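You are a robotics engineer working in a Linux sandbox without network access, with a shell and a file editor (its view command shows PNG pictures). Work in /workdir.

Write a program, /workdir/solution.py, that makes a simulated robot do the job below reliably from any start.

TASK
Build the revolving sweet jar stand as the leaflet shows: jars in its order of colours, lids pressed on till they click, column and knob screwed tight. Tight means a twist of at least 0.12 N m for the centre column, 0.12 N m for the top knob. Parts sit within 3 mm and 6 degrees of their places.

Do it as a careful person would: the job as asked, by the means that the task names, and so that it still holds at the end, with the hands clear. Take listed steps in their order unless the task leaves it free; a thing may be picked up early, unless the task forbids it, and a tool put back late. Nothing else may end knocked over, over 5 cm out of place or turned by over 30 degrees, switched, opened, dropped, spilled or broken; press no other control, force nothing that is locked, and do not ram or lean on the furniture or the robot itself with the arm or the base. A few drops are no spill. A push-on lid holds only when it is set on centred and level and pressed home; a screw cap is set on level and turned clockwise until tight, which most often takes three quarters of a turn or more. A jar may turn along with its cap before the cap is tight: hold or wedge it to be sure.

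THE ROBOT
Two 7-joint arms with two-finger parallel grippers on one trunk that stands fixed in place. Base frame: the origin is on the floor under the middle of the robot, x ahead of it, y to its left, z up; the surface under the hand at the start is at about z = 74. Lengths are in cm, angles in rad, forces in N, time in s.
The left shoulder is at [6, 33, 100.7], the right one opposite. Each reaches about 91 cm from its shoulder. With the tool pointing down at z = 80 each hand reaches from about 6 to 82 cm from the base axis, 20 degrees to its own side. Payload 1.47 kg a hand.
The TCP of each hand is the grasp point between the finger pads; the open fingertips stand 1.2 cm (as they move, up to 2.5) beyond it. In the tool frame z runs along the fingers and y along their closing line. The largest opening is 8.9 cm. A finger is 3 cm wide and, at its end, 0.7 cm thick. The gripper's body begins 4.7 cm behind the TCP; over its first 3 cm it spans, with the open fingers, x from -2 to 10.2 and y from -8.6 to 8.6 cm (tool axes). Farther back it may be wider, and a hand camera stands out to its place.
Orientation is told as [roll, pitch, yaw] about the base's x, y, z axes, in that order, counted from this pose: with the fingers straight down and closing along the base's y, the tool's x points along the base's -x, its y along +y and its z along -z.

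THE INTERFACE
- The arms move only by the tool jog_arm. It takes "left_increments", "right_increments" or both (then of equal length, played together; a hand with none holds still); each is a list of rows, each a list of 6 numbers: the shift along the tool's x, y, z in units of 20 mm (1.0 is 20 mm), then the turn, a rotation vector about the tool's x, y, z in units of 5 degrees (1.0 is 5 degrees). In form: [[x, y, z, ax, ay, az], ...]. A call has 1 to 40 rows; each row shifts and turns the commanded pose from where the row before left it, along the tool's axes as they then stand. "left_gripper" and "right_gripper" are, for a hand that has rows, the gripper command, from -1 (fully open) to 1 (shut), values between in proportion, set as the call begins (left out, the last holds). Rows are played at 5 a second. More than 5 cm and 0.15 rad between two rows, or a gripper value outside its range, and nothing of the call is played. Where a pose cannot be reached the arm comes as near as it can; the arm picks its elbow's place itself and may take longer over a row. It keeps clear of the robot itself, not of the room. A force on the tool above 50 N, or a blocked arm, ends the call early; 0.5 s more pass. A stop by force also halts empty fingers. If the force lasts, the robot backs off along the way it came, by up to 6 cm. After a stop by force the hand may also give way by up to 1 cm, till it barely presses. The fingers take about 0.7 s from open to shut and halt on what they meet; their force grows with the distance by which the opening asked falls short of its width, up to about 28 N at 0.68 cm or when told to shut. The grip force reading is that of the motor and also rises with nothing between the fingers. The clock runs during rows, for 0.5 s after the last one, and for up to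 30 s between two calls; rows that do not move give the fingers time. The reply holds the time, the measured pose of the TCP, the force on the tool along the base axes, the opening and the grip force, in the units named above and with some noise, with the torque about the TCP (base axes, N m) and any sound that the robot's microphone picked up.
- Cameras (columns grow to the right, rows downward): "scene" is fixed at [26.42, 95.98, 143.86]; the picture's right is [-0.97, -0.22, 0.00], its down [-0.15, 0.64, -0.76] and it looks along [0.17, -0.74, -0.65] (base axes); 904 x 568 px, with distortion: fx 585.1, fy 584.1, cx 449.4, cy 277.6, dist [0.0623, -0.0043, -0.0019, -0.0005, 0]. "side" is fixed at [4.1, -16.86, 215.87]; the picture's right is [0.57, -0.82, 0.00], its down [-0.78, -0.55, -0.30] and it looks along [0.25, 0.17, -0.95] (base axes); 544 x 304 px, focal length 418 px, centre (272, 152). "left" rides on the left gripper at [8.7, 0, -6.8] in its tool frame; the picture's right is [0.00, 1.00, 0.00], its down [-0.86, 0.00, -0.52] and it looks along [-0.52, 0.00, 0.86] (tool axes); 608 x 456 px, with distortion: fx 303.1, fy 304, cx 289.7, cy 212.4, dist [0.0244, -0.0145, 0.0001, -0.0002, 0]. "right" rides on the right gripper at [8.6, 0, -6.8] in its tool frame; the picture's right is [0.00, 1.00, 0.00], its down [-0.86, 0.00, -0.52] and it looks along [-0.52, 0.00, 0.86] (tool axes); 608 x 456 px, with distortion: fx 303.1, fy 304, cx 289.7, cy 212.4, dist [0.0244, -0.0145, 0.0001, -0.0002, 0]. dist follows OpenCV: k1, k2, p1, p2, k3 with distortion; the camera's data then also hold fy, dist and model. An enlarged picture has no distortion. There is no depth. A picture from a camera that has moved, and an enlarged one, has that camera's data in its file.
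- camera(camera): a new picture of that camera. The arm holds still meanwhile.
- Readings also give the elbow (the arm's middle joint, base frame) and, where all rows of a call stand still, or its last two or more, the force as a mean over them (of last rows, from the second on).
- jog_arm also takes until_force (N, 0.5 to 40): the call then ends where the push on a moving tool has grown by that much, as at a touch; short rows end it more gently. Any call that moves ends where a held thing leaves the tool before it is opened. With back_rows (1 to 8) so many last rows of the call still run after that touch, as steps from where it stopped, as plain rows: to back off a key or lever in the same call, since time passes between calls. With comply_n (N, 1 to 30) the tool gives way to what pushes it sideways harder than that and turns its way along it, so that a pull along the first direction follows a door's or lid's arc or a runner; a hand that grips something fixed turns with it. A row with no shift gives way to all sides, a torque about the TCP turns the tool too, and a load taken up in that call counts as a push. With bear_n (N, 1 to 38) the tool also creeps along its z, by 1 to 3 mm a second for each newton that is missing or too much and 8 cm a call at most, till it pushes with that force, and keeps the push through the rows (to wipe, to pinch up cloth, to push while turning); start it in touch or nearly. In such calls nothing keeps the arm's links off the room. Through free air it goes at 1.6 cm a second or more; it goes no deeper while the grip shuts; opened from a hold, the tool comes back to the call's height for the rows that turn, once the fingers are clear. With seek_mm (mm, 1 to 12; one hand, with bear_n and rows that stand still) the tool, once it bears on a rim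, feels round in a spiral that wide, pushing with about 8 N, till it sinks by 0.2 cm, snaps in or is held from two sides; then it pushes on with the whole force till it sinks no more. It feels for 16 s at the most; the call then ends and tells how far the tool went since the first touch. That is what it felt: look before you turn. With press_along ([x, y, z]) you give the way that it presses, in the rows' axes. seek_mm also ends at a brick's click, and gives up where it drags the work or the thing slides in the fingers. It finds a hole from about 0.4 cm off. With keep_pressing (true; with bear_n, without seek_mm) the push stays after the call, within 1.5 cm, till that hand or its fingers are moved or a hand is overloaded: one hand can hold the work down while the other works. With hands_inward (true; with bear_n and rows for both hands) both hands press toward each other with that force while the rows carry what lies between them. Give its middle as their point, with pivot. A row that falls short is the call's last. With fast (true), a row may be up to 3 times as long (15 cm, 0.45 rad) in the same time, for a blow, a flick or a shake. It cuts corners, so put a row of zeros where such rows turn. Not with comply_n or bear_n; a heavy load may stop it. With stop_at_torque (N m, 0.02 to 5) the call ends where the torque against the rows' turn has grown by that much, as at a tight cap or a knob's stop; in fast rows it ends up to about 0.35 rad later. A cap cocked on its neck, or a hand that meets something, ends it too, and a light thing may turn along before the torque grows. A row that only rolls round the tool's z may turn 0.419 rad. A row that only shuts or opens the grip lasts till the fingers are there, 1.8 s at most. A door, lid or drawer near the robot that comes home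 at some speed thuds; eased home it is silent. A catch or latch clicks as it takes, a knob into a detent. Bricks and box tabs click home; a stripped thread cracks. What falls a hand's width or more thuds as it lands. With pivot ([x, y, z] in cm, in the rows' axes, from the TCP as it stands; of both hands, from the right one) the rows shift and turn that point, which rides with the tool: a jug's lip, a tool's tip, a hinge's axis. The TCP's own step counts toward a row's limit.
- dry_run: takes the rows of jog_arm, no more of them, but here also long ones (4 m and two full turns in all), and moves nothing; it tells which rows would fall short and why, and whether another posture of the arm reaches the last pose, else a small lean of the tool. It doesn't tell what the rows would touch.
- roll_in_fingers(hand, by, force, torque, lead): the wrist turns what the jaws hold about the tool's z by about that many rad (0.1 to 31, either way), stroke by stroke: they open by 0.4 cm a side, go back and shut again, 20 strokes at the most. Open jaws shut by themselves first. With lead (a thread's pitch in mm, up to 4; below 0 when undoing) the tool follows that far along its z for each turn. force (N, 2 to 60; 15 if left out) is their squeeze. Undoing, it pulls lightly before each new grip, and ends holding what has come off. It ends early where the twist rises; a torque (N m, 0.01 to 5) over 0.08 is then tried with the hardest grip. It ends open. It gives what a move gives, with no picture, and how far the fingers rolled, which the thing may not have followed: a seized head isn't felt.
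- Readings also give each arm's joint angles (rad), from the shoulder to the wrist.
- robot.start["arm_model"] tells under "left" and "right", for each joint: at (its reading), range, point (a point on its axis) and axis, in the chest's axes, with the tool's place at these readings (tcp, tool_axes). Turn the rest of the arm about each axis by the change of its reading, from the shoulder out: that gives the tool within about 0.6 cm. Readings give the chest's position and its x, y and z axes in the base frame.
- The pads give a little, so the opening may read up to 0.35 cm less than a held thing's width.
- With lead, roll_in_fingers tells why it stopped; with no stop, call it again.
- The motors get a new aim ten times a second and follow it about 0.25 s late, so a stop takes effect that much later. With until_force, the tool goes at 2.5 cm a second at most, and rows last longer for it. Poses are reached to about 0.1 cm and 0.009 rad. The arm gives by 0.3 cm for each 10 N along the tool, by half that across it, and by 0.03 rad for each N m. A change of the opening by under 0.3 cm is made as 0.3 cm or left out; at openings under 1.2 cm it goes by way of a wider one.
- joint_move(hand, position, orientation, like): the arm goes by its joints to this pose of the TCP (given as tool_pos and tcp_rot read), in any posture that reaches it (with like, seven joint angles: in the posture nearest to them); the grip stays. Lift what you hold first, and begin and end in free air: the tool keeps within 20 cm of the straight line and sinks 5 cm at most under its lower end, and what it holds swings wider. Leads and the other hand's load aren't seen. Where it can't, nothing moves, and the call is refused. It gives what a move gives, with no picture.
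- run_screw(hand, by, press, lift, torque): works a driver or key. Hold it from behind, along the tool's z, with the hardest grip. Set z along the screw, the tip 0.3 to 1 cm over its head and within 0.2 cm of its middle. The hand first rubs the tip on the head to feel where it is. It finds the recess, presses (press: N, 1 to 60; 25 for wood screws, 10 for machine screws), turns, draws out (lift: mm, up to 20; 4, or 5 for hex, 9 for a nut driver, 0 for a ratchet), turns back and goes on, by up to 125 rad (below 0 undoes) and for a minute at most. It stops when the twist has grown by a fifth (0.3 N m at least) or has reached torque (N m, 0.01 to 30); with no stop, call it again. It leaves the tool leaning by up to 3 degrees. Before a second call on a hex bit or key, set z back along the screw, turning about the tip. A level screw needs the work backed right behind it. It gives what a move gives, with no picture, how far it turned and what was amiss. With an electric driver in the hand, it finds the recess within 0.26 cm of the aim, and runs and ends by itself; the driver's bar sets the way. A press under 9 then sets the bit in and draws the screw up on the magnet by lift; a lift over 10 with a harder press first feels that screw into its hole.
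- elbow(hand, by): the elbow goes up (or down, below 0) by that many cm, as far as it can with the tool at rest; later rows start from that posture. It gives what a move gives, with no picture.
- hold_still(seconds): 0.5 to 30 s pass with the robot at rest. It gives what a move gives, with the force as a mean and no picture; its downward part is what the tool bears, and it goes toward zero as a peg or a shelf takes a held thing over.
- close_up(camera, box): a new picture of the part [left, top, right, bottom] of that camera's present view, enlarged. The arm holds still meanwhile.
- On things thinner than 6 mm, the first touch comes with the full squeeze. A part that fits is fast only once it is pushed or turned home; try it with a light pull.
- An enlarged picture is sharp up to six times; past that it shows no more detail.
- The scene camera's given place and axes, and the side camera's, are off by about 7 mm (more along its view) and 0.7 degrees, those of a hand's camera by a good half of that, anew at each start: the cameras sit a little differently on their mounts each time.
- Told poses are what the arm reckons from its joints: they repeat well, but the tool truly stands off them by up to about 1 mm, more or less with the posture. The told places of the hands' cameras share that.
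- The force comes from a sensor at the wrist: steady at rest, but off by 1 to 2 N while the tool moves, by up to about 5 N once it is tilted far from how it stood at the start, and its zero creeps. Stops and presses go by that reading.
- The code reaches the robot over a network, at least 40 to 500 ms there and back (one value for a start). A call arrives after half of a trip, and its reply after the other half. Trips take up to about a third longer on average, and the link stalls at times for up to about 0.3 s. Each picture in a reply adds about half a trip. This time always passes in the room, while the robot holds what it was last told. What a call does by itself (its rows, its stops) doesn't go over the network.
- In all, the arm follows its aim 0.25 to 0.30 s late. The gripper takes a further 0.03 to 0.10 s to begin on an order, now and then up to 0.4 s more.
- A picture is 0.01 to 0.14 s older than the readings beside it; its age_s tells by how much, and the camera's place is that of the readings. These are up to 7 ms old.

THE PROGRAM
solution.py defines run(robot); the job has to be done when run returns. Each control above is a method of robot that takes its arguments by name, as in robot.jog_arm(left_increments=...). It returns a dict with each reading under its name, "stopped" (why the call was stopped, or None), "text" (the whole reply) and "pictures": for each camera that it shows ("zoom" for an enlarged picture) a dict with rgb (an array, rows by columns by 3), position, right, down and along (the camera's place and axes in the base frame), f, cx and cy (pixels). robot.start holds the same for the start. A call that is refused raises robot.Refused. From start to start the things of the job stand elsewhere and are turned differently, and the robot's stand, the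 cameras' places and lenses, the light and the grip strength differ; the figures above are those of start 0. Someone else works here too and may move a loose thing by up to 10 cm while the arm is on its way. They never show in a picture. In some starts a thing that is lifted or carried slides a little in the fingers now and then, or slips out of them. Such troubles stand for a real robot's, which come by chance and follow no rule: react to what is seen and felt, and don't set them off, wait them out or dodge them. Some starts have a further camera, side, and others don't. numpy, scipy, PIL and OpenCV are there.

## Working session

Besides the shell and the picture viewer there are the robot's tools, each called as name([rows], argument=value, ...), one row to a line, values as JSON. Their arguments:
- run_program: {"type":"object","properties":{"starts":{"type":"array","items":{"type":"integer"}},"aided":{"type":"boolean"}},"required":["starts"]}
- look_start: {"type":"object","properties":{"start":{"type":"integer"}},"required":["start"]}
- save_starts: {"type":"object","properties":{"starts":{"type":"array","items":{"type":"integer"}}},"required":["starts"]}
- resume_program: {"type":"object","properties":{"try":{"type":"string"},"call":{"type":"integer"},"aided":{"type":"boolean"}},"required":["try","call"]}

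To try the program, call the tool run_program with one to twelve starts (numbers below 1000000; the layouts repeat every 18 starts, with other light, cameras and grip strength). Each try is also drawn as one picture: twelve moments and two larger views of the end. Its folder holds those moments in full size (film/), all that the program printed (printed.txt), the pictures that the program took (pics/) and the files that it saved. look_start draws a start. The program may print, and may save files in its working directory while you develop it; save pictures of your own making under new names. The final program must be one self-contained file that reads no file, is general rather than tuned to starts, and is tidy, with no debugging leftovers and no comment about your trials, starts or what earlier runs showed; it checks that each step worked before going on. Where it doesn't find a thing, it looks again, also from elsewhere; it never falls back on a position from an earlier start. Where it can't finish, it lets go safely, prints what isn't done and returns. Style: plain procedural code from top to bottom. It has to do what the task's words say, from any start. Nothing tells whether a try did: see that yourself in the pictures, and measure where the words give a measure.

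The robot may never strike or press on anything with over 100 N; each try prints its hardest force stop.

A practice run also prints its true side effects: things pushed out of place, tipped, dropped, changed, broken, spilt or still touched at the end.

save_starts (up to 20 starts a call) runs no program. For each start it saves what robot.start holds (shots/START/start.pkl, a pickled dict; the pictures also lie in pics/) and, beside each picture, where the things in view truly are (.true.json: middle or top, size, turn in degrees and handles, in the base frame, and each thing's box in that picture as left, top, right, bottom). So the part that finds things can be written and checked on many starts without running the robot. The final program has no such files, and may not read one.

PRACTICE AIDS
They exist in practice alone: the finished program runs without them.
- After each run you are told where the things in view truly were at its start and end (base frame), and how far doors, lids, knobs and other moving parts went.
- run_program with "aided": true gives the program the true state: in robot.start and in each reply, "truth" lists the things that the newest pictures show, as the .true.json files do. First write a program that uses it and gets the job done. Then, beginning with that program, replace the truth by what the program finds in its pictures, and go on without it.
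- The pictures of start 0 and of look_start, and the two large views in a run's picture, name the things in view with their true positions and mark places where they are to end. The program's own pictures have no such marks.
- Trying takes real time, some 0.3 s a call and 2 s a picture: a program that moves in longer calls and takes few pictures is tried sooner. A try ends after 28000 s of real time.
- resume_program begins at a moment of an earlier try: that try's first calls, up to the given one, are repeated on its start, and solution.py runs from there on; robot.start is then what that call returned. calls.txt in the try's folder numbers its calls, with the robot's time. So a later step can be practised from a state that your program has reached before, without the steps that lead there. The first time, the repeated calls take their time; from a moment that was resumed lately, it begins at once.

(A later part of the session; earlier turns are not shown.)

```bash
cd /workdir && cat src/d_motion.py
```

```text
# ---------------------------------------------------------------- moving

def act(control, **arguments):
    S['reply'] = getattr(S['robot'], control)(**arguments)
    S['clicked'] = S['clicked'] or 'snap' in str(S['reply'].get('heard'))
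    return S['reply']


def pose(hand):
    angles = S['reply'][hand + '_tcp_rot']
    return np.array(S['reply'][hand + '_tool_pos'], float), Rotation.from_euler('xyz', angles).as_matrix() @ TOOL_DOWN


def gap(hand):
    return S['reply'][hand + '_finger_gap']


def force(hand):
    return np.array(S['reply'][hand + '_force'], float)


def load(hand):
    """The part in the hand, where it is now."""
    return out_of_frame(S[hand]['load'], *pose(hand))


def aim(hand):
    """The pose last commanded, which the next rows start from; the measured one where they differ."""
    p, R = pose(hand)
    told_p, told_R = S[hand].get('aim', (p, R))
    if np.linalg.norm(p - told_p) > 0.07 or np.linalg.norm(turn_between(R, told_R)) > 0.007:
        return p, R
    return told_p, told_R


def line(start, end, step):
    """Poses evenly spaced from after `start` to `end`."""
    (pa, Ra), (pb, Rb) = start, end
    swing = turn_between(Ra, Rb)
    count = int(max(1, np.ceil(np.linalg.norm(pb - pa) / step), np.ceil(np.linalg.norm(swing) / 0.14)))
    return [(pa + (pb - pa) * t, turn(swing * t) @ Ra) for t in np.arange(1, count + 1) / count]


def rows_for(start, poses):
    return [[float(v) for v in (*((pb - pa) @ Ra / 2), *(turn_between(Ra, Rb) @ Ra / np.radians(5)))]
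            for (pa, Ra), (pb, Rb) in zip([start, *poses], poses)]


def follow(hand, poses, opening=None, **options):
    """Plays these poses, a row each. Returns why it stopped, or None."""
    if opening is not None:
        options[hand + '_gripper'] = float(np.clip(1 - 2 * opening / FULL_GAP, -1, 1))
    rows, stopped = rows_for(aim(hand), poses), None
    while rows and not stopped:
        stopped = act('jog_arm', **{hand + '_increments': rows[:40]}, **options)['stopped']
        rows = rows[40:]
    S[hand]['aim'] = poses[-1]
    if S[hand]['load'] and gap(hand) < S[hand]['load']['width'] - 0.6:
        part, S[hand]['load'] = load(hand), None
        lose(part)
        raise Trouble(f"the {part['name']} slipped out of the fingers")
    return stopped


def move(hand, p, R=None, step=2.0, **options):
    start = aim(hand)
    return follow(hand, line(start, (p, start[1] if R is None else R), step), **options)


def shift(hand, by, **options):
    return move(hand, aim(hand)[0] + by, **options)


def set_fingers(hand, opening):
    follow(hand, [aim(hand)], opening=opening)


# ---------------------------------------------------------------- reach and room

def dot(a, b):
    return (a * b).sum(-1, keepdims=True)


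def arm_shape(hand, p, R):
    """For one or many tool poses, with the elbow up: the wrist, the elbow, the wrist's bend and its roll."""
    axis, shoulder = R[..., 2], S[hand]['shoulder']
    wrist = flange = p - WRIST_LENGTH * axis
    for _ in range(3):
        span = np.clip(np.linalg.norm(wrist - shoulder, axis=-1, keepdims=True), 8, UPPER_ARM + FOREARM)
        along = unit(wrist - shoulder)
        up = unit(EZ - along * along[..., 2:])
        ahead = (UPPER_ARM ** 2 - FOREARM ** 2 + span ** 2) / (2 * span)
        elbow = shoulder + ahead * along + np.sqrt(np.maximum(UPPER_ARM ** 2 - ahead ** 2, 0)) * up
        link = unit(wrist - elbow)
        link = unit(link + FOREARM_DROOP * np.cross(np.cross(up, along), link))
        out = unit(link - axis * dot(link, axis))
        wrist = flange - WRIST_OFFSET * out
    roll = np.arctan2(dot(np.cross(R[..., 0], out), axis), dot(out, R[..., 0]))[..., 0]
    bend = np.arccos(np.clip(dot(link, axis), -1, 1))[..., 0]
    return wrist, elbow, bend, roll if hand == 'left' else -roll


def strain(hand, p, R):
    """How near tool poses come to the arm's limits: 0 at ease, 1 at a limit."""
    wrist, _, bend, roll = arm_shape(hand, p, R)
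    span = np.linalg.norm(wrist - S[hand]['shoulder'], axis=-1)
    return np.max([(span - 58) / 5.8, (23 - span) / 6, (np.abs(roll) - 1.2) / 1.5, (0.8 - bend) / 0.45, 0 * span], axis=0)


def finger_balls(opening):
    """Balls (x, y, z, radius) in the tool frame round the fingers."""
    y, tip = opening / 2, tip_length(opening)
    half = np.array([(x, y + .35, tip - back, .4) for x in (-1.1, 0, 1.1) for back in (.4, 1.4, 2.6, 3.8)]
                    + [(0, y + .7, tip - back, .9) for back in (2.2, 3.6)])
    return np.vstack([half, half * [1, -1, 1, 1]])


def body_balls(opening):
    """The same for the fingers' links, the gripper's body, its camera and the box on its back."""
    y, tip = opening / 2, tip_length(opening)
    half = np.array([(0, y + 1.6, tip - 5.6, 1.8), (0, y + 2.8, tip - 7.6, 2.1), (0, 2.5, -7, 2.3), (0, 2.5, -11.5, 4),
                     (0, 4, -15.5, 1.6), (9.6, 1.2, -6.9, 2.2), (9.6, 3.5, -6.9, 2.2), (-4, .5, -9.2, 1.5),
                     (-4, .5, -11.3, 1.5)])
    return np.vstack([half, half * [1, -1, 1, 1], [(6, 0, -10.5, 3), (0, 0, -16, 4.6), (0, 0, -21, 5), (0, 0, -26, 5.6)]])


def obstacles(*without):
    return np.vstack([S['leaflet'], *[posts(part) for name, part in S['things'].items() if name not in without]])


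def placed_balls(balls, p, R):
    middles = p[:, None] + np.einsum('nij,bj->nbi', R, balls[:, :3])
    return np.dstack([middles, np.tile(balls[:, 3], (len(p), 1))])


def lowest(balls):
    return (balls[..., 2] - balls[..., 3]).min(-1) - S['table']


def room(hand, p, R, opening, around, carried=None, floor=0.0):
    """For many tool poses, the least distance from the arm and what it carries to the posts `around`.

    The table counts as well: for the gripper's body as it is, and for everything at the height `floor`.
    """
    p, R = np.array(p), np.array(R)
    body = placed_balls(body_balls(opening), p, R)
    wrist, elbow, _, _ = arm_shape(hand, p, R)
    links = np.stack([np.column_stack([wrist + t * (elbow - wrist), 6 + 0 * p[:, 0]]) for t in (0, .2, .4, .6)], 1)
    ends = finger_balls(opening)
    if carried:
        ends = np.vstack([ends, np.pad(hull_points(carried), ((0, 0), (0, 1)))])
    balls = np.hstack([body, links, placed_balls(ends, p, R)])
    least = np.minimum(lowest(balls) - floor if floor else np.inf, lowest(body))
    for n, each in enumerate(balls):
        near = around[((around[:, :2] > each[:, :2].min(0) - 16) & (around[:, :2] < each[:, :2].max(0) + 16)).all(1)]
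        beside = np.linalg.norm(each[:, None, :2] - near[:, :2], axis=2) - near[:, 2]
        over = each[:, 2:3] - near[:, 3]
        least[n] = (np.hypot(np.maximum(beside, 0), np.maximum(over, 0)) - each[:, 3:]).min(initial=least[n])
    return least


def into_reach(hand, p, R):
    """The position drawn in toward the shoulder as far as the arm's length demands."""
    shoulder = S[hand]['shoulder']
    while np.linalg.norm(arm_shape(hand, p, R)[0] - shoulder) > 63.8 and apart(p, shoulder) > 30:
        p = p - 0.3 * heading(bearing_of(p - shoulder))
    return p


def sweep(hand, end):
    """Poses to `end` on an arc round the shoulder, turning whichever way the last joint allows."""
    (pa, Ra), (pb, Rb), shoulder = aim(hand), end, S[hand]['shoulder']
    a, b = (np.array([apart(p, shoulder), bearing_of(p - shoulder), p[2]]) for p in (pa, pb))
    _, _, z, w = Rotation.from_matrix(Rb @ Ra.T).as_quat()
    short = wrap(2 * np.arctan2(z, w))
    lean = turn_between(Ra, turn(-short * EZ) @ Rb)
    ways = []
    for yaw in (short, short - np.sign(short) * 2 * np.pi):
        count = int(2 + max(np.linalg.norm(pb - pa) / 2.5, (abs(yaw) + np.linalg.norm(lean)) / 0.135))
        t = np.linspace(0, 1, count)[:, None]
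        p = np.array([shoulder * [1, 1, 0] + r * heading(angle) + z * EZ for r, angle, z in a + t * (b - a)])
        R = turn(t * yaw * EZ) @ turn(t * lean) @ Ra
        rolls = np.unwrap([S['reply'][hand + '_joint angles'][6], *arm_shape(hand, p, R)[3]])
        ways.append((abs(rolls[-1]), list(zip(p, R))))
    return min(ways, key=lambda way: way[0])[1]


def route(hand, end, opening):
    """The lowest way to `end` that keeps clear of everything known, or None."""
    start, path, around = aim(hand), sweep(hand, end), obstacles()
    far = apart(start[0], end[0]) > 5 or np.linalg.norm(turn_between(start[1], end[1])) > 0.5

    def lifted(heights):
        return [(into_reach(hand, p + EZ * (height - p[2]), R), R) for (p, R), height in zip(path, heights)]

    def clearance(heights):
        return np.minimum(room(hand, *zip(*lifted(heights)), opening, around, S[hand]['load'], CRUISE * far), 2.5)

    low, clear = min(start[0][2], end[0][2]), []
    while not clear or (clear[-1].min() < 2.5 and low + 1.5 * len(clear) < S['table'] + 42):
        clear.append(clearance(np.full(len(path), low + 1.5 * len(clear))))
    needed = low + 1.5 * np.argmax(clear, axis=0)
    direct = [0, -1] if S[hand]['load'] else slice(None)
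    needed[direct] = np.maximum(needed, [p[2] for p, _ in path])[direct]
    needed = np.max([np.r_[needed[1:], 0], needed, np.r_[0, needed[:-1]]], axis=0)
    heights = np.minimum(np.maximum.accumulate(needed), np.maximum.accumulate(needed[::-1])[::-1])
    ramp = 4.0 * np.abs(np.arange(len(path))[:, None] - np.arange(len(path)))
    heights = (heights - ramp).max(1)
    corners = [start, *lifted(heights)[:1], *lifted(heights), *lifted(heights)[-1:], end]
    poses = [step for a, b in zip(corners, corners[1:]) for step in line(a, b, 3.0)]
    return poses if clearance(heights).min() > 0.8 else None


def within_reach(hand, poses):
    """Asks the robot whether its arm can follow these poses."""
    every = len(poses) // 39 + 1
    rows = rows_for(aim(hand), poses[::-every][::-1])
    return not any('fall short' in key for key in S['robot'].dry_run(**{hand + '_increments': rows}))


def raise_elbow(hand):
    drop = arm_shape(hand, *pose(hand))[1][2] - S['reply'][hand + '_elbow'][2]
    if drop > 4:
        act('elbow', hand=hand, by=float(drop))


def travel(hand, p, R, opening=None, below=0.0):
    """Takes the hand over all obstacles to a pose from which it can go on `below` straight down. Says if it did."""
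    other = 'right' if hand == 'left' else 'left'
    if not S[other]['parked']:
        park(other)
    S[hand]['parked'] = False
    return go_to(hand, p, R, opening, below)


def go_to(hand, p, R, opening=None, below=0.0):
    raise_elbow(hand)
    poses = route(hand, (p, R), max(gap(hand), opening or 0))
    if poses is None or not within_reach(hand, poses + [(p - below * EZ, R)]):
        return False
    if follow(hand, poses, opening):
        shift(hand, 6 * EZ, until_force=20)
        raise Trouble(f'the {hand} arm was stopped on its way')
    raise_elbow(hand)
    return np.linalg.norm(pose(hand)[0] - p) < 0.5 and np.linalg.norm(turn_between(pose(hand)[1], R)) < 0.04


def park(hand):
    """Takes the hand high up to its own side."""
    side = 0.5 if hand == 'left' else -0.5
    p = (S[hand]['shoulder'] + 36 * heading(side)) * [1, 1, 0] + (S['table'] + 36) * EZ
    S[hand]['parked'] = go_to(hand, p, tool_axes(2 * side))
```

```bash
cd /workdir && cat src/e_search.py src/f_handle.py
```

```text
# ---------------------------------------------------------------- knowing where things are

def lookouts(round_number):
    """Places (hand, position, camera's side) from which the hands see the whole table; other ones each round."""
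    out, height = (0, 12, -6)[round_number], S['table'] + (34, 29, 31)[round_number]
    for hand, x, y in (('right', 40, -2), ('right', 42, 22), ('left', 38, 38), ('left', 42, 12), ('left', 42, -12)):
        side = (np.pi / 2 if hand == 'left' else -np.pi / 2) * (1, 0.5, 0.1)[round_number]
        yield hand, (S[hand]['shoulder'] + [x + out, y, 0]) * [1, 1, 0] + height * EZ, side


def view_from(hand, p, side):
    """The wide picture from this place in a list; the list is empty where the hand can't get there."""
    R = tool_axes(side)
    if not travel(hand, into_reach(hand, p, R), R, None if S[hand]['load'] else FULL_GAP):
        return []
    if 'offset' not in S[hand] and not any(calibrate(hand) > 0.45 for _ in range(2)):
        del S[hand]['offset']
        return []
    return [look(hand)]


def survey():
    """Finds all parts, the leaflet, and the stretch of table that the parts lie on."""
    views = []
    for round_number in range(3):
        for lookout in lookouts(round_number):
            views += view_from(*lookout)
        spot_missing(views)
        S['leaflet'] = spot_leaflet(views)
        if len(S['things']) == len(PARTS):
            break
    if len(S['things']) < 3:
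        raise DeadEnd('the parts were not found')
    hull = cv2.convexHull(np.array([part['o'][:2] for part in S['things'].values()], np.float32))
    grid = [(x, y) for x in np.arange(10.0, 90, 2) for y in np.arange(-60.0, 100, 2)]
    S['ground'] = np.array([(*spot, cv2.pointPolygonTest(hull, spot, True)) for spot in grid])


def lose(part):
    S['things'].pop(part['name'], None)
    S['last seen'].setdefault(part['name'], part)


def doubt(part):
    """Forgets a part that is not as it seemed. A place that has misled twice is not believed again."""
    S['mistakes'] = [*S['mistakes'][-9:], part]
    lose(part)


def spot_anew(view):
    """Looks through a picture for the lost parts, and for those near by that it does not show where they were."""
    near = [part for name, part in S['things'].items() if name not in stand_parts() and apart(part['o'], view['C']) < 22]
    gone = {part['name']: part for part in near if fit_resting(view, part, 0.8, neighbours(part))['score'] < 0.25}
    S['things'] = {name: part for name, part in S['things'].items() if name not in gone}
    spot_missing([view])
    S['things'] = gone | S['things']


def seek(name):
    """Looks for a lost part near where it was, then all over the table. Says if its place is known."""
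    places = []
    if name in S['last seen']:
        spot = middle_of(S['last seen'][name])
        hand = 'left' if spot[1] > -8 else 'right'
        for side in bearing_of(spot - S[hand]['shoulder']) + np.array([1.5, -1.5]):
            places.append((hand, (spot + 4 * heading(side)) * [1, 1, 0] + (S['table'] + 27) * EZ, side))
    for place in places + [lookout for n in range(3) for lookout in lookouts(n)]:
        if name in S['things']:
            break
        for view in view_from(*place):
            spot_anew(view)
    return name in S['things']


def find(name):
    """The part as last seen, or as found anew."""
    if seek(name) or seek_on_stand(name) or (uncover(name) and seek(name)):
        return S['things'][name]
    raise DeadEnd(f'the {name} was not found')


def neighbours(part):
    return [other for name, other in S['things'].items() if name != part['name'] and apart(other['o'], part['o']) < 25]


def seen(part):
    """Whether enough of a part's edges were found."""
    return part['score'] > {'column': 0.32, 'knob': 0.32, 'lid': 0.5, 'bearing': 0.45}.get(part['kind'], 0.38)


def inspect(hand, part):
    """A close look at a part on the table. Returns it as it is, or None where it is not there."""
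    view = look(hand, hull_points(part), 2.5)
    found = fit_resting(view, part, 2.0, neighbours(part))
    if part['kind'] in FALLEN and len(postures(part)) > 1 and not aloft(part):
        middles = [guess['o'] + telling_height(part) * guess['R'][:, 2] for guess in (part, found)]
        found = likeliest(view, [found, *[recognise(view, part, middle) for middle in middles]])
    if not seen(found):
        doubt(part)
        return None
    S['things'][part['name']] = found
    return found


# ---------------------------------------------------------------- picking up and putting down

def grip_on(part, hand, side, lean=0.0, roll=0.0):
    """A way to take a part: the camera's side, the hand's lean, and its roll round a lying part."""
    if upright(part):
        width, tips = GRIPS[part['kind']]
        middle = spot = part['o'] + (tips + 0.2 * aloft(part)) * EZ
    else:
        width = FALLEN[part['kind']]['width']
        middle = part['o'] + FALLEN[part['kind']]['along'] * part['R'][:, 2]
        spot = middle - (0.55 if roll else 0.9) * EZ
    R, tip, Q = tool_axes(side + lie_of(part), lean), tip_length(width) - 0.4, turn(roll * part['R'][:, 2])
    p = spot - R @ [-1.1 * np.clip(lean / 0.8, -1, 1), 0, tip]
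    p[2] = spot[2] + 0.4 + tip * np.cos(lean) + 1.1 * abs(np.sin(lean))
    lift = max(posts(part)[:, 3].max() - spot[2] + 2.5, 9.0 if 'carrier' in part['kind'] else 6.0)
    return dict(hand=hand, way=(side, lean, roll), p=middle + Q @ (p - middle), R=Q @ R, lift=lift,
                part=dict(part, R=Q @ part['R'], width=width), opening=width + (1.1 if roll else SLACK))


def lie_of(part):
    return 0.0 if upright(part) else bearing_of(part['R'][:, 2])


def costs(hand, poses, lift, opening, around, carried=None):
    """What it costs to go down into these poses from `lift` above; infinite where it can't be done."""
    p, R = (np.array(values) for values in zip(*poses))
    total = np.maximum(strain(hand, p, R), strain(hand, p + lift * EZ, R))
    can = total < 1
    total[~can] = np.inf
    if can.any():
        clear = room(hand, p[can], R[can], opening, around, carried)
        total[can] += np.where(clear > 0.4, 1.5 / np.clip(clear, 0.4, 4), np.inf)
    return total


def rated(grips, extra=0.0):
    """Those of these grips, all by one hand on one part, that can be done, each with its cost."""
    hand, part, lift, opening = (grips[0][key] for key in ('hand', 'part', 'lift', 'opening'))
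    around = obstacles(part['name'])
    around = around[around[:, 3] > bottom_of(part) + 0.9 * aloft(part)]
    total = costs(hand, [(grip['p'], grip['R']) for grip in grips], lift, opening, around)
    return [dict(grip, cost=cost + extra) for grip, cost in zip(grips, total) if np.isfinite(cost)]


def final_grips(part, hand='left'):
    """Grips straight from above on an upright part; on a lying one, those that can stand it up."""
    if upright(part):
        return rated([grip_on(part, hand, side) for side in np.arange(24) * np.pi / 12])
    return rated([grip_on(part, hand, np.pi * (lean > 0), lean) for lean in FALLEN[part['kind']]['leans']])


def seated(part):
    """Whether a part has dropped right onto the seat that it was being brought to. A jar might sit askew there."""
    return bool(S['seat']) and part['kind'] != 'jar' and np.linalg.norm(part['o'] - S['seat']()) < 0.6


def all_grips(part):
    """Grips on a part, the best first. Each is `ready` for building, or tells at what `tilt` to set the part down."""
    if upright(part):
        grips = [dict(grip, ready=seated(part) or not aloft(part), tilt=0.0) for grip in final_grips(part)]
        sides, rolls, tilt = np.arange(24) * np.pi / 12, (0,), 0.0
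    else:
        grips = [dict(grip, ready=False, tilt=FALLEN[part['kind']]['righted'], cost=grip['cost'] + 0.5 * (hand == 'right'))
                 for hand in ('left', 'right') for grip in final_grips(part, hand)]
        sides, rolls, tilt = (0, np.pi), (0, .15, -.15, .3, -.3, .5, -.5), tilt_of(part)
    for hand in ('left', 'right'):
        for roll in rolls:
            for lean in (0, .15, -.15, .3, -.3, .45, -.45, .65, .85):
                ways = rated([grip_on(part, hand, side, lean, roll) for side in sides], 2.5 + 3 * abs(lean) + 6 * abs(roll))
                grips += [dict(grip, ready=False, tilt=tilt) for grip in ways]
    for grip in grips:
        grip['cost'] += sum(np.linalg.norm(turn_between(R, grip['R'])) < 0.6 for R in S['failed grips'])
    return sorted(grips, key=lambda grip: grip['cost'])


def approach(name):
    """Brings a hand over the part and looks at it. Returns the grip, or None where it has to be planned anew."""
    part = find(name)
    grips = all_grips(part)
    if not grips and free_up(part):
        return None
    for grip in grips[:6]:
        if travel(grip['hand'], grip['p'] + grip['lift'] * EZ, grip['R'], grip['opening'], grip['lift']):
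            break
        S['failed grips'].append(grip['R'])
    else:
        doubt(part)
        raise Trouble(f'no hand can get at the {name}')
    found = inspect(grip['hand'], part)
    if not found or apart(found['o'], part['o']) > 1.2 or found['R'][:, 2] @ part['R'][:, 2] < 0.99:
        return None
    return dict(grip, **grip_on(found, grip['hand'], *grip['way']))


def pick_up(grip):
    hand, part = grip['hand'], grip['part']
    move(hand, grip['p'] + grip['lift'] * EZ, grip['R'])
    move(hand, grip['p'], step=0.5, until_force=5)
    reached = pose(hand)[0][2] < grip['p'][2] + 0.3
    if reached:
        set_fingers(hand, 0)
    widest = max(part['width'], GRIPS[part['kind']][0])
    if not (reached and part['width'] - 0.45 < gap(hand) < widest + 0.2):
        set_fingers(hand, grip['opening'])
        shift(hand, grip['lift'] * EZ)
        S['failed grips'].append(grip['R'])
        lose(part)
        raise Trouble(f"the {part['name']} was not where the fingers went")
    held = into_frame(S['things'].pop(part['name']) | part, *pose(hand))
    axis = held['R'][:, 2]
    held.update(o=held['o'] * [1, 0, 1], R=turn(np.cross(axis, axis * [1, 0, 1])) @ held['R'])
    S[hand]['load'] = held
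    S['last seen'].pop(part['name'], None)
    first = look_at_load(hand, 0.5)
    S[hand]['look'] = first if seen(first) and alike(first, held, 0.35) else dict(held, score=1.0)
    if 'large carrier' in S['used'] and not aloft(part):
        out = (middle_of(part) - S['things']['foot']['o']) * [1, 1, 0]
        under_rim = radius_of('large carrier') + radius_of(part['kind']) + 0.7 - np.linalg.norm(out)
        if under_rim > 0:
            shift(hand, 0.3 * EZ + under_rim * unit(out), step=0.4)
    if not (grip['ready'] and seated(part)):
        shift(hand, 3 * EZ, step=1.0)


def look_at_load(hand, span, sunk=0.0):
    """The load as it looks in the hand's camera, in the tool frame. It is sought `sunk` below where it is reckoned."""
    part, R = load(hand), pose(hand)[1]
    view = look(hand, hull_points(part), 1.0)
    shifts, turns = [0.3 * R[:, 2], 0.03 * R[:, 1], 0.15 * R[:, 0]], [0.04 * R[:, 1]]
    for swing in (0.0, 0.36):
        found = fit(view, dict(part, o=part['o'] - sunk * EZ), shifts, turns, span, swing)
        if seen(found):
            break
    if not alike(found, part, 0.4):
        found = fit(view, found, shifts, turns, 0.3)
    return into_frame(found, *pose(hand))


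def check_load(hand, span=1.2, sunk=0.0):
    """Sees how far the part has slid in the fingers since it was last looked at."""
    before, now = S[hand]['look'], look_at_load(hand, span, sunk)
    if seen(before) and seen(now):
        S[hand]['load'] = out_of_frame(into_frame(S[hand]['load'], before['o'], before['R']), now['o'], now['R'])
        S[hand]['look'] = now


def pose_for(hand, part):
    """The tool pose that brings the load to where this part is."""
    held = S[hand]['load']
    R = part['R'] @ held['R'].T
    return part['o'] - R @ held['o'], R


def resting_places(hand, tilt):
    """Free places for the load, the best first: in good reach of the left hand and with room round them."""
    part, around = load(hand), obstacles()
    size = max(radius_of(part['kind']), height_of(part['kind']) / 2 if tilt else 0)
    spots = S['ground'][S['ground'][:, 2] > size - 2, :2]
    free = (np.linalg.norm(spots[:, None] - around[:, :2], axis=2) - around[:, 2]).min(1) - size
    left, own, stand, way = (np.linalg.norm(spots - point[:2], axis=1) for point in
                             (S['left']['shoulder'], S[hand]['shoulder'], S['things']['foot']['o'], part['o']))
    cost = (np.clip(8 - free, 0, None) / 3 + np.clip(abs(left - 46) - 16, 0, None) / 2 + np.clip(own - 64, 0, None)
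            + np.clip(SITE + 3 - stand, 0, None) / 2 + way / 80 + 99 * (free < 1.5))
    places = []
    while cost.min() < 99 and len(places) < 24 * 16:
        best = cost.argmin()
        there = [resting(part, turn(yaw * EZ) @ levelled(part, tilt), spots[best], height_of(part['kind']) / 2)
                 for yaw in np.arange(24) * np.pi / 12]
        more = costs(hand, [pose_for(hand, place) for place in there], 8.0, part['width'] + SLACK, around, S[hand]['load'])
        places += [(cost[best] + extra + abs(wrap(n * np.pi / 12)) / 10, place)
                   for n, (extra, place) in enumerate(zip(more, there))]
        cost[np.linalg.norm(spots - spots[best], axis=1) < 5] = 99
    places = sorted([place for place in places if np.isfinite(place[0])], key=lambda place: place[0])[:60]
    if tilt > 1:
        places = [(cost + min([grip['cost'] for grip in final_grips(place)], default=20), place) for cost, place in places]
    return [place for _, place in sorted(places, key=lambda place: place[0])]


def lower(hand, part, beyond, entry=0.0):
    """Lowers the load to where this part is, slowly at the end and at the height `entry`.

    Says how high it stays; where it meets nothing down to `beyond` that place, minus infinity.
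    """
    p, R = pose_for(hand, part)
    heights = [aim(hand)[0][2] - p[2]]
    while heights[-1] > -beyond or len(heights) < 2:
        slow = min(abs(heights[-1] - entry + 0.2), heights[-1]) < 1.0
        heights.append(heights[-1] - (0.2 if slow else 0.5))
    move(hand, p + heights[0] * EZ, R)
    touched = follow(hand, [(p + height * EZ, R) for height in heights[1:]], until_force=4)
    return load(hand)['o'][2] - part['o'][2] if touched else -np.inf


def ease_in(hand, seat, beyond, entry):
    """Lowers the load onto its seat; where it catches, it may slide or feel its way in. Says how high it stays."""
    above = lower(hand, seat, beyond, entry)
    for way in (dict(comply_n=1.5), dict(comply_n=1.5), dict(seek_mm=4), dict(comply_n=1.5), None):
        if 0.25 < above < 1.8:  # it may be home, and only have slid down in the fingers
            check_load(hand, 0.2 + above / 3, above / 2)
            above = load(hand)['o'][2] - seat['o'][2]
        if above < 0.25 or above > entry + 1.2 or not way:
            return above
        follow(hand, [aim(hand)] * 6, bear_n=8, **way)
        shift(hand, 0.1 * EZ)
        part = load(hand)
        above = lower(hand, dict(part, o=np.r_[part['o'][:2], seat['o'][2]]), beyond)


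def let_go(hand, rise):
    opening, S[hand]['load'] = gap(hand) + SLACK + 0.4, None
    set_fingers(hand, opening)
    shift(hand, rise * EZ)


def put_down(hand, tilt):
    """Sets the load on a free piece of table at this tilt."""
    taken = []
    for place in resting_places(hand, tilt)[::3]:
        p, R = pose_for(hand, place)
        if any(overlap(place, other) for other in taken) or not travel(hand, p + 3 * EZ, R, below=3):
            continue
        check_load(hand)
        place = resting(load(hand), levelled(load(hand), tilt), middle_of(place), height_of(place['kind']) / 2)
        leeway = 0.7 + 0.5 * len(taken)
        if abs(lower(hand, place, leeway)) < leeway:
            let_go(hand, max(posts(place)[:, 3].max() - p[2] + 5, 4))
            S['things'][place['name']] = place
            if 0 < tilt < 1:
                lose(place)
            return
        shift(hand, 4 * EZ)
        taken.append(place)
    raise Trouble(f"there is no free place for the {load(hand)['name']}")


def lift(name):
    """Picks a part up in the best way there is. Returns the grip."""
    for _ in range(5):
        grip = approach(name)
        if grip:
            pick_up(grip)
            return grip
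    if name in S['things']:
        doubt(S['things'][name])
    raise Trouble(f'the {name} could not be made out')


def set_aside(name):
    grip = lift(name)
    put_down(grip['hand'], grip['tilt'])


def free_up(part):
    """Moves a loose neighbour away from a part that is hemmed in. Says if it did."""
    for other in sorted(neighbours(part), key=lambda other: apart(other['o'], part['o'])):
        close = apart(other['o'], part['o']) < radius_of(other['kind']) + 9
        if close and other['name'] not in stand_parts() and all_grips(other):
            set_aside(other['name'])
            return True
    return False


def take(name):
    """Gets the part upright into the left hand, by way of standing it up or moving it nearer. Returns it as it was taken."""
    for _ in range(6):
        grip = lift(name)
        if grip['ready']:
            return grip['part']
        put_down(grip['hand'], grip['tilt'])
    raise Trouble(f'the {name} could not be taken')
```

```bash
cd /workdir && cat src/g_build.py
```

```text
# ---------------------------------------------------------------- the stand

def stand_parts():
    """The foot and the carriers on it, from the bottom up; all else rides on one of them."""
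    return [name for name in ('foot', 'large carrier', 'small carrier') if name == 'foot' or name in S['used']]


def on_axis(level):
    return S['things']['foot']['o'] + LEVELS[level] * EZ


def over_ring(carrier, ring, height, spread=1.0):
    base = S['things'][carrier]
    return base['o'] + base['R'] @ (spread * ring_offsets(carrier)[ring] + height * EZ)


def in_the_way(part, hand):
    return neighbours(part) + ([load(hand)] if S[hand]['load'] else [])


def update_stand(found):
    moved = (middle_of(found) - middle_of(S['things'][found['name']])) * [1, 1, 0]
    for name in stand_parts():
        S['things'][name]['o'] = S['things'][name]['o'] + moved
    S['things'][found['name']] = found


def sight(guide, swing=0.12):
    """Looks at the foot or a carrier with all that is on it, and brings the stand up to date. Says if it saw it."""
    part = S['things'][guide]
    view = look('left', np.vstack([hull_points(piece) for piece in pieces(part)]), 0.5)
    if guide == 'foot':
        found = fit(view, part, [EX, EY], (), 1.0, others=in_the_way(part, 'left'))
    else:
        part = dict(part, R=turn(0.3 * turn_between(part['R'], levelled(part))) @ part['R'])
        found = fit(view, part, [0.1 * EX, 0.1 * EY], [0.15 * EZ, 0.04 * EX, 0.04 * EY], 0.5, swing,
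                    in_the_way(part, 'left'))
    if seen(found):
        update_stand(found)
    return seen(found)


def stand_top():
    return max(posts(S['things'][name])[:, 3].max() for name in stand_parts())


def views_over_stand(spot):
    """Wide pictures of a spot on the stand, from one side after another."""
    for side in bearing_of(spot - S['left']['shoulder']) + np.array([1.5, -1.5, 0.7, -0.7]):
        yield from view_from('left', (spot + 5 * heading(side)) * [1, 1, 0] + (stand_top() + 17) * EZ, side)


def clearest(fits):
    return max(fits, key=lambda part: part['hits'] * part['score'])


def find_stand():
    """Seeks the stand from above, all round the place where it was, and sees how its top carrier is turned."""
    part, steps = S['things'][stand_parts()[-1]], np.arange(-12, 13, 4.0)
    count = len(ring_offsets(part['kind']))
    for view in views_over_stand(part['o']):
        others = [load('left')] if S['left']['load'] else []
        found = clearest([fit(view, dict(part, o=part['o'] + [x, y, 0]), [EX, EY], (), 2.5, others=others)
                          for x in steps for y in steps if np.hypot(x, y) < 13])
        if count:
            found = fit(view, found, [EX, EY], [0.15 * EZ], 1.0, np.pi / count, others)
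        if seen(found):
            update_stand(found)
            return
    raise Trouble('the stand was not found')


def seek_on_stand(name):
    """Looks whether a part that was lost over the stand has dropped to the level of its seat. Says if it has."""
    lost = S['last seen'].get(name)
    if not lost or not S['seat'] or apart(lost['o'], S['things']['foot']['o']) > 13:
        return False
    if 'carrier' not in name:
        find_stand()
    built = [piece for whole in stand_parts() for piece in pieces(S['things'][whole])]
    ruled_out = [part for part in built + S['mistakes'] if part['kind'] == lost['kind']]
    guesses = [dict(lost, o=np.r_[lost['o'][:2] + (x, y), S['seat']()[2]], R=levelled(lost))
               for x in (-3, 0, 3) for y in (-3, 0, 3)]
    earlier = []
    for view in views_over_stand(lost['o']):
        fits = [fit_resting(view, guess, 2.0, built) for guess in guesses]
        fits = [part for part in fits if part['score'] > 0.45 and not any(alike(part, r, 1.0) for r in ruled_out)]
        agreed = [dict(a, o=(a['o'] + b['o']) / 2) for a in fits for b in earlier if alike(a, b, 0.9)]
        if agreed:
            S['things'][name] = clearest(agreed)
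            return True
        earlier += fits
    return False


def find_spindle():
    """Seeks the stand with the empty hand, then looks at its spindle from close by."""
    find_stand()
    foot = S['things']['foot']
    for side in bearing_of(foot['o'] - S['left']['shoulder']) + np.array([0, 1.5, -1.5]):
        if travel('left', foot['o'] * [1, 1, 0] + (stand_top() + 7) * EZ, tool_axes(side)) and sight('foot'):
            return


def uncover(name):
    """Slides the stand a little aside, once, in case a part lost near it is under the rim. Says if it did."""
    if S['slid'] or 'large carrier' not in S['used'] or name not in S['last seen']:
        return False
    axis, spot, loose = S['things']['foot']['o'], S['last seen'][name]['o'], obstacles(*stand_parts())
    if apart(spot, axis) > 25:
        return False
    for side in bearing_of(spot - axis) + np.array([0, .4, -.4, .8, -.8]):
        out, R = heading(side), tool_axes(side, -0.35)
        p = axis + 12.0 * out + (LEVELS['large carrier'] + 1.1) * EZ
        if (np.linalg.norm(loose[:, :2] - (axis - SLIDE * out)[:2], axis=1) - loose[:, 2]).min(initial=99) < 9.9:
            continue
        for hand in ('left', 'right'):
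            if np.isfinite(costs(hand, [(p, R)], 6, 6.6, obstacles())[0]) and travel(hand, p + 6 * EZ, R, 6.6, 6):
                if not move(hand, p, step=0.5, until_force=5) and shift(hand, -3 * out, step=0.2, until_force=2):
                    shift(hand, -SLIDE * out, step=0.3, until_force=25)
                    S['slid'], S['mistakes'] = True, []
                move(hand, p * [1, 1, 0] + pose(hand)[0] * EZ)
                shift(hand, 6 * EZ)
                if S['slid']:
                    find_stand()
                    return True
    return False


def find_foot():
    """Looks at the bare foot from close by, which also tells the table's height."""
    for side in (0.0, 1.2, -1.2, 0.6):
        foot = find('foot')
        R = tool_axes(bearing_of(foot['o'] - S['left']['shoulder']) + side)
        if travel('left', foot['o'] + 16 * EZ, R) and inspect('left', foot):
            view = look('left', hull_points(S['things']['foot']), 0.5)
            foot = fit(view, S['things']['foot'], [EX, EY, EZ], (), 0.5, others=neighbours(foot))
            if not seen(foot):
                continue
            S['table'] = foot['o'][2]
            for part in S['things'].values():
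                part.update(resting(part, part['R'], part['o'], 0))
            S['things']['foot'] = foot
            return
    raise Trouble('the foot was not found')


# ---------------------------------------------------------------- building

def from_stand(name):
    """How far a loose part is from the stand's axis; a lost one counts as nearest."""
    return apart(middle_of(S['things'][name]), S['things']['foot']['o']) if name in S['things'] else 0.0


def unused(kind):
    """The names of the loose parts of this kind, the nearest to the stand first."""
    return sorted([name for name, its_kind, _ in PARTS if its_kind == kind and name not in S['used']], key=from_stand)


def make_room():
    """Moves those parts away that the growing stand would hem in before their turn comes."""
    late = ['knob', *[colour + ' jar' for colour in UPPER_JARS], *unused('lid')[len(LOWER_JARS):]]
    for name in list(S['things']):
        if name not in ('foot', 'large carrier') and from_stand(name) < (SITE if name in late else LOWER_SITE):
            set_aside(name)


def hover_over(seat, height):
    """Carries the load to this height above its seat, with the hand turned to where it has most room."""
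    part, around = load('left'), obstacles()
    yaws = np.arange(-18, 18) * np.pi / 18
    poses = [pose_for('left', dict(o=seat, R=turn(yaw * EZ) @ levelled(part))) for yaw in yaws]
    around = around[around[:, 3] > seat[2] + GRIPS[part['kind']][1]]
    total = costs('left', poses, height, part['width'] + SLACK, around) + np.abs(yaws) / 20
    for n in np.argsort(total)[:8]:
        if np.isfinite(total[n]) and travel('left', poses[n][0] + height * EZ, poses[n][1], below=height):
            return
    raise Trouble(f"the {part['name']} can't be brought to its place")


def set_in(name, guide, seat_of, entry):
    """Takes a part and lowers it until it bears on its seat, which it enters `entry` higher up. It stays in the hand."""
    hides_stand = 'carrier' in name
    S['seat'] = seat_of
    if seated(take(name)):
        return
    hover_over(seat_of(), entry + 2.5)
    for _ in range(4):
        check_load('left')
        if not hides_stand and not sight(guide):
            find_stand()
            hover_over(seat_of(), entry + 2.5)
            continue
        seat = dict(o=seat_of(), R=levelled(load('left')))
        if -0.8 < ease_in('left', seat, 0.9, entry) < 0.3:
            return
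        if shift('left', (seat['o'][2] + entry + 2.5 - load('left')['o'][2]) * EZ, step=0.3, until_force=10):
            raise Trouble(f'the {name} is stuck')
        if hides_stand:
            put_down('left', 0.0)
            find_spindle()
            break
    raise Trouble(f'the {name} does not go into its place')


def thread_on(name, level, guide):
    """Lowers a part over the spindle onto its level. Returns it as it sits there."""
    entry = min(tip for tip in SPINDLE_TIPS if tip > LEVELS[level]) - LEVELS[level]
    set_in(name, guide, lambda: on_axis(level), entry)
    return dict(load('left'), o=on_axis(level), R=levelled(load('left')))


def leave(part, base, guide, rise, swing=0.12):
    """Lets go of a part that is now built onto `base`, and sees how the stand has come to rest."""
    S['used'].append(part['name'])
    if base:
        carrier = S['things'][base]
        carrier['riders'] = [*carrier.get('riders', ()), into_frame(part, carrier['o'], carrier['R'])]
    else:
        S['things'][part['name']] = part
    let_go('left', rise)
    sight(guide, swing)


def add_bearing(level):
    leave(thread_on(unused('bearing')[0], level, 'foot'), 'foot', 'foot', 9)


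def add_carrier(name):
    leave(thread_on(name, name, 'foot'), None, name, 10)


def screw_down(name):
    """Turns the held part clockwise until the twist tells that it is tight. Says if it went home."""
    turned = 0.0
    while turned < THREAD_TURN[name] + 25:
        reply = act('roll_in_fingers', hand='left', by=31, lead=THREAD_PITCH, torque=TORQUE, force=15)
        turned += max(reply['fingers rolled'], 1.0)
        if 'torque' in str(reply['stopped']):
            if turned > THREAD_TURN[name] - 7:
                return True
            act('roll_in_fingers', hand='left', by=-turned - 1, lead=-THREAD_PITCH, force=30)
            return False
    return False


def add_screw(name, guide):
    part = thread_on(name, name, guide)
    S['left']['load'] = None
    tight = any(screw_down(name) for _ in range(3))
    sunk = THREAD_TURN[name] / (2 * np.pi) * THREAD_PITCH / 10
    leave(dict(part, o=part['o'] - sunk * EZ, R=UPRIGHT), 'foot', guide, 9, np.pi / SHAPES[guide]['rings'][0])
    if not tight:
        raise DeadEnd(f'the {name} does not get tight')


def add_jar(name, carrier, ring):
    def seat_of():
        return over_ring(carrier, ring, 0.3, 1.015) * [1, 1, 0] + (on_axis(carrier)[2] + 0.3) * EZ

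    set_in(name, carrier, seat_of, 0.9)
    leave(dict(load('left'), o=over_ring(carrier, ring, 0.3), R=S['things'][carrier]['R']), carrier, carrier, 8)


def add_lid(carrier, ring):
    S['clicked'] = False
    set_in(unused('lid')[0], carrier, lambda: over_ring(carrier, ring, 5.8), 0.7)
    leave(dict(load('left'), o=over_ring(carrier, ring, 5.8), R=S['things'][carrier]['R']), carrier, carrier, 4)


def press_lid(carrier, ring):
    """Presses on the lid's knob with the shut fingertips, harder each time, until it clicks."""
    def touch():
        return over_ring(carrier, ring, 5.8 + height_of('lid')) + tip_length(0) * EZ

    if apart(pose('left')[0], touch()) > 1.5:
        for side in np.arange(12) * np.pi / 6:
            if travel('left', touch() + 4 * EZ, tool_axes(side), 0.0, 5.0) and sight(carrier):
                break
        else:
            raise Trouble('the lid is out of reach')
    set_fingers('left', 0)
    move('left', touch() + 1.0 * EZ)
    move('left', touch() - 1.2 * EZ, step=0.2, until_force=3)
    for push in (20, 30, 38):
        if not S['clicked']:
            follow('left', [aim('left')] * 8, bear_n=push)
    shift('left', 4 * EZ)
    if not S['clicked']:
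        sight(carrier)
        raise Trouble('the lid did not click')


# ---------------------------------------------------------------- the job

def steps():
    """The leaflet's steps in their order: what is done, and how."""
    def tier(carrier, colours):
        jars = [(f'the {colour} jar', add_jar, colour + ' jar', carrier, n) for n, colour in enumerate(colours)]
        lids = [(f'{what} the lid of the {colour} jar', step, carrier, n) for n, colour in enumerate(colours)
                for what, step in (('setting on', add_lid), ('pressing', press_lid))]
        return jars + lids

    return [('finding the parts', survey), ('finding the foot', find_foot),
            ('the lower bearing', add_bearing, 'lower bearing'), ('making room', make_room),
            ('the large carrier', add_carrier, 'large carrier'), ('the column', add_screw, 'column', 'large carrier'),
            *tier('large carrier', LOWER_JARS),
            ('the upper bearing', add_bearing, 'upper bearing'), ('the small carrier', add_carrier, 'small carrier'),
            ('the knob', add_screw, 'knob', 'small carrier'), *tier('small carrier', UPPER_JARS)]


def recover():
    """Frees both hands after a step that went wrong."""
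    for hand in ('left', 'right'):
        if S[hand]['load']:
            part = load(hand)
            fallen = FALLEN[part['kind']]['tilt'] if part['kind'] in FALLEN else 0.0
            put_down(hand, fallen if tilt_of(part) > fallen / 2 else 0.0)


def do(step, *arguments):
    """Does a step, with new tries where it goes wrong. Says if it got done."""
    S['failed grips'] = []
    for _ in range(6):
        try:
            recover()
            step(*arguments)
            return True
        except (Trouble, S['robot'].Refused) as trouble:
            print('Trouble:', trouble)
            if isinstance(trouble, DeadEnd):
                break
    return False


def run(robot):
    S.clear()
    S.update({'robot': robot, 'reply': robot.start, 'table': 74.0, 'things': {}, 'used': [], 'mistakes': [],
              'last seen': {}, 'leaflet': np.zeros((0, 4)), 'seat': None, 'clicked': False, 'slid': False})
    for hand in ('left', 'right'):
        shoulder = robot.start['arm_model'][hand]['point'][0] @ np.array(robot.start['chest axes'])
        S[hand] = dict(shoulder=robot.start['chest position'] + shoulder, load=None, parked=False)
    to_do = steps()
    while to_do and do(*to_do[0][1:]):
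        to_do.pop(0)
    do(park, 'left')
    print('Not done: ' + ', '.join(step[0] for step in to_do) if to_do else 'The stand is built.')
```

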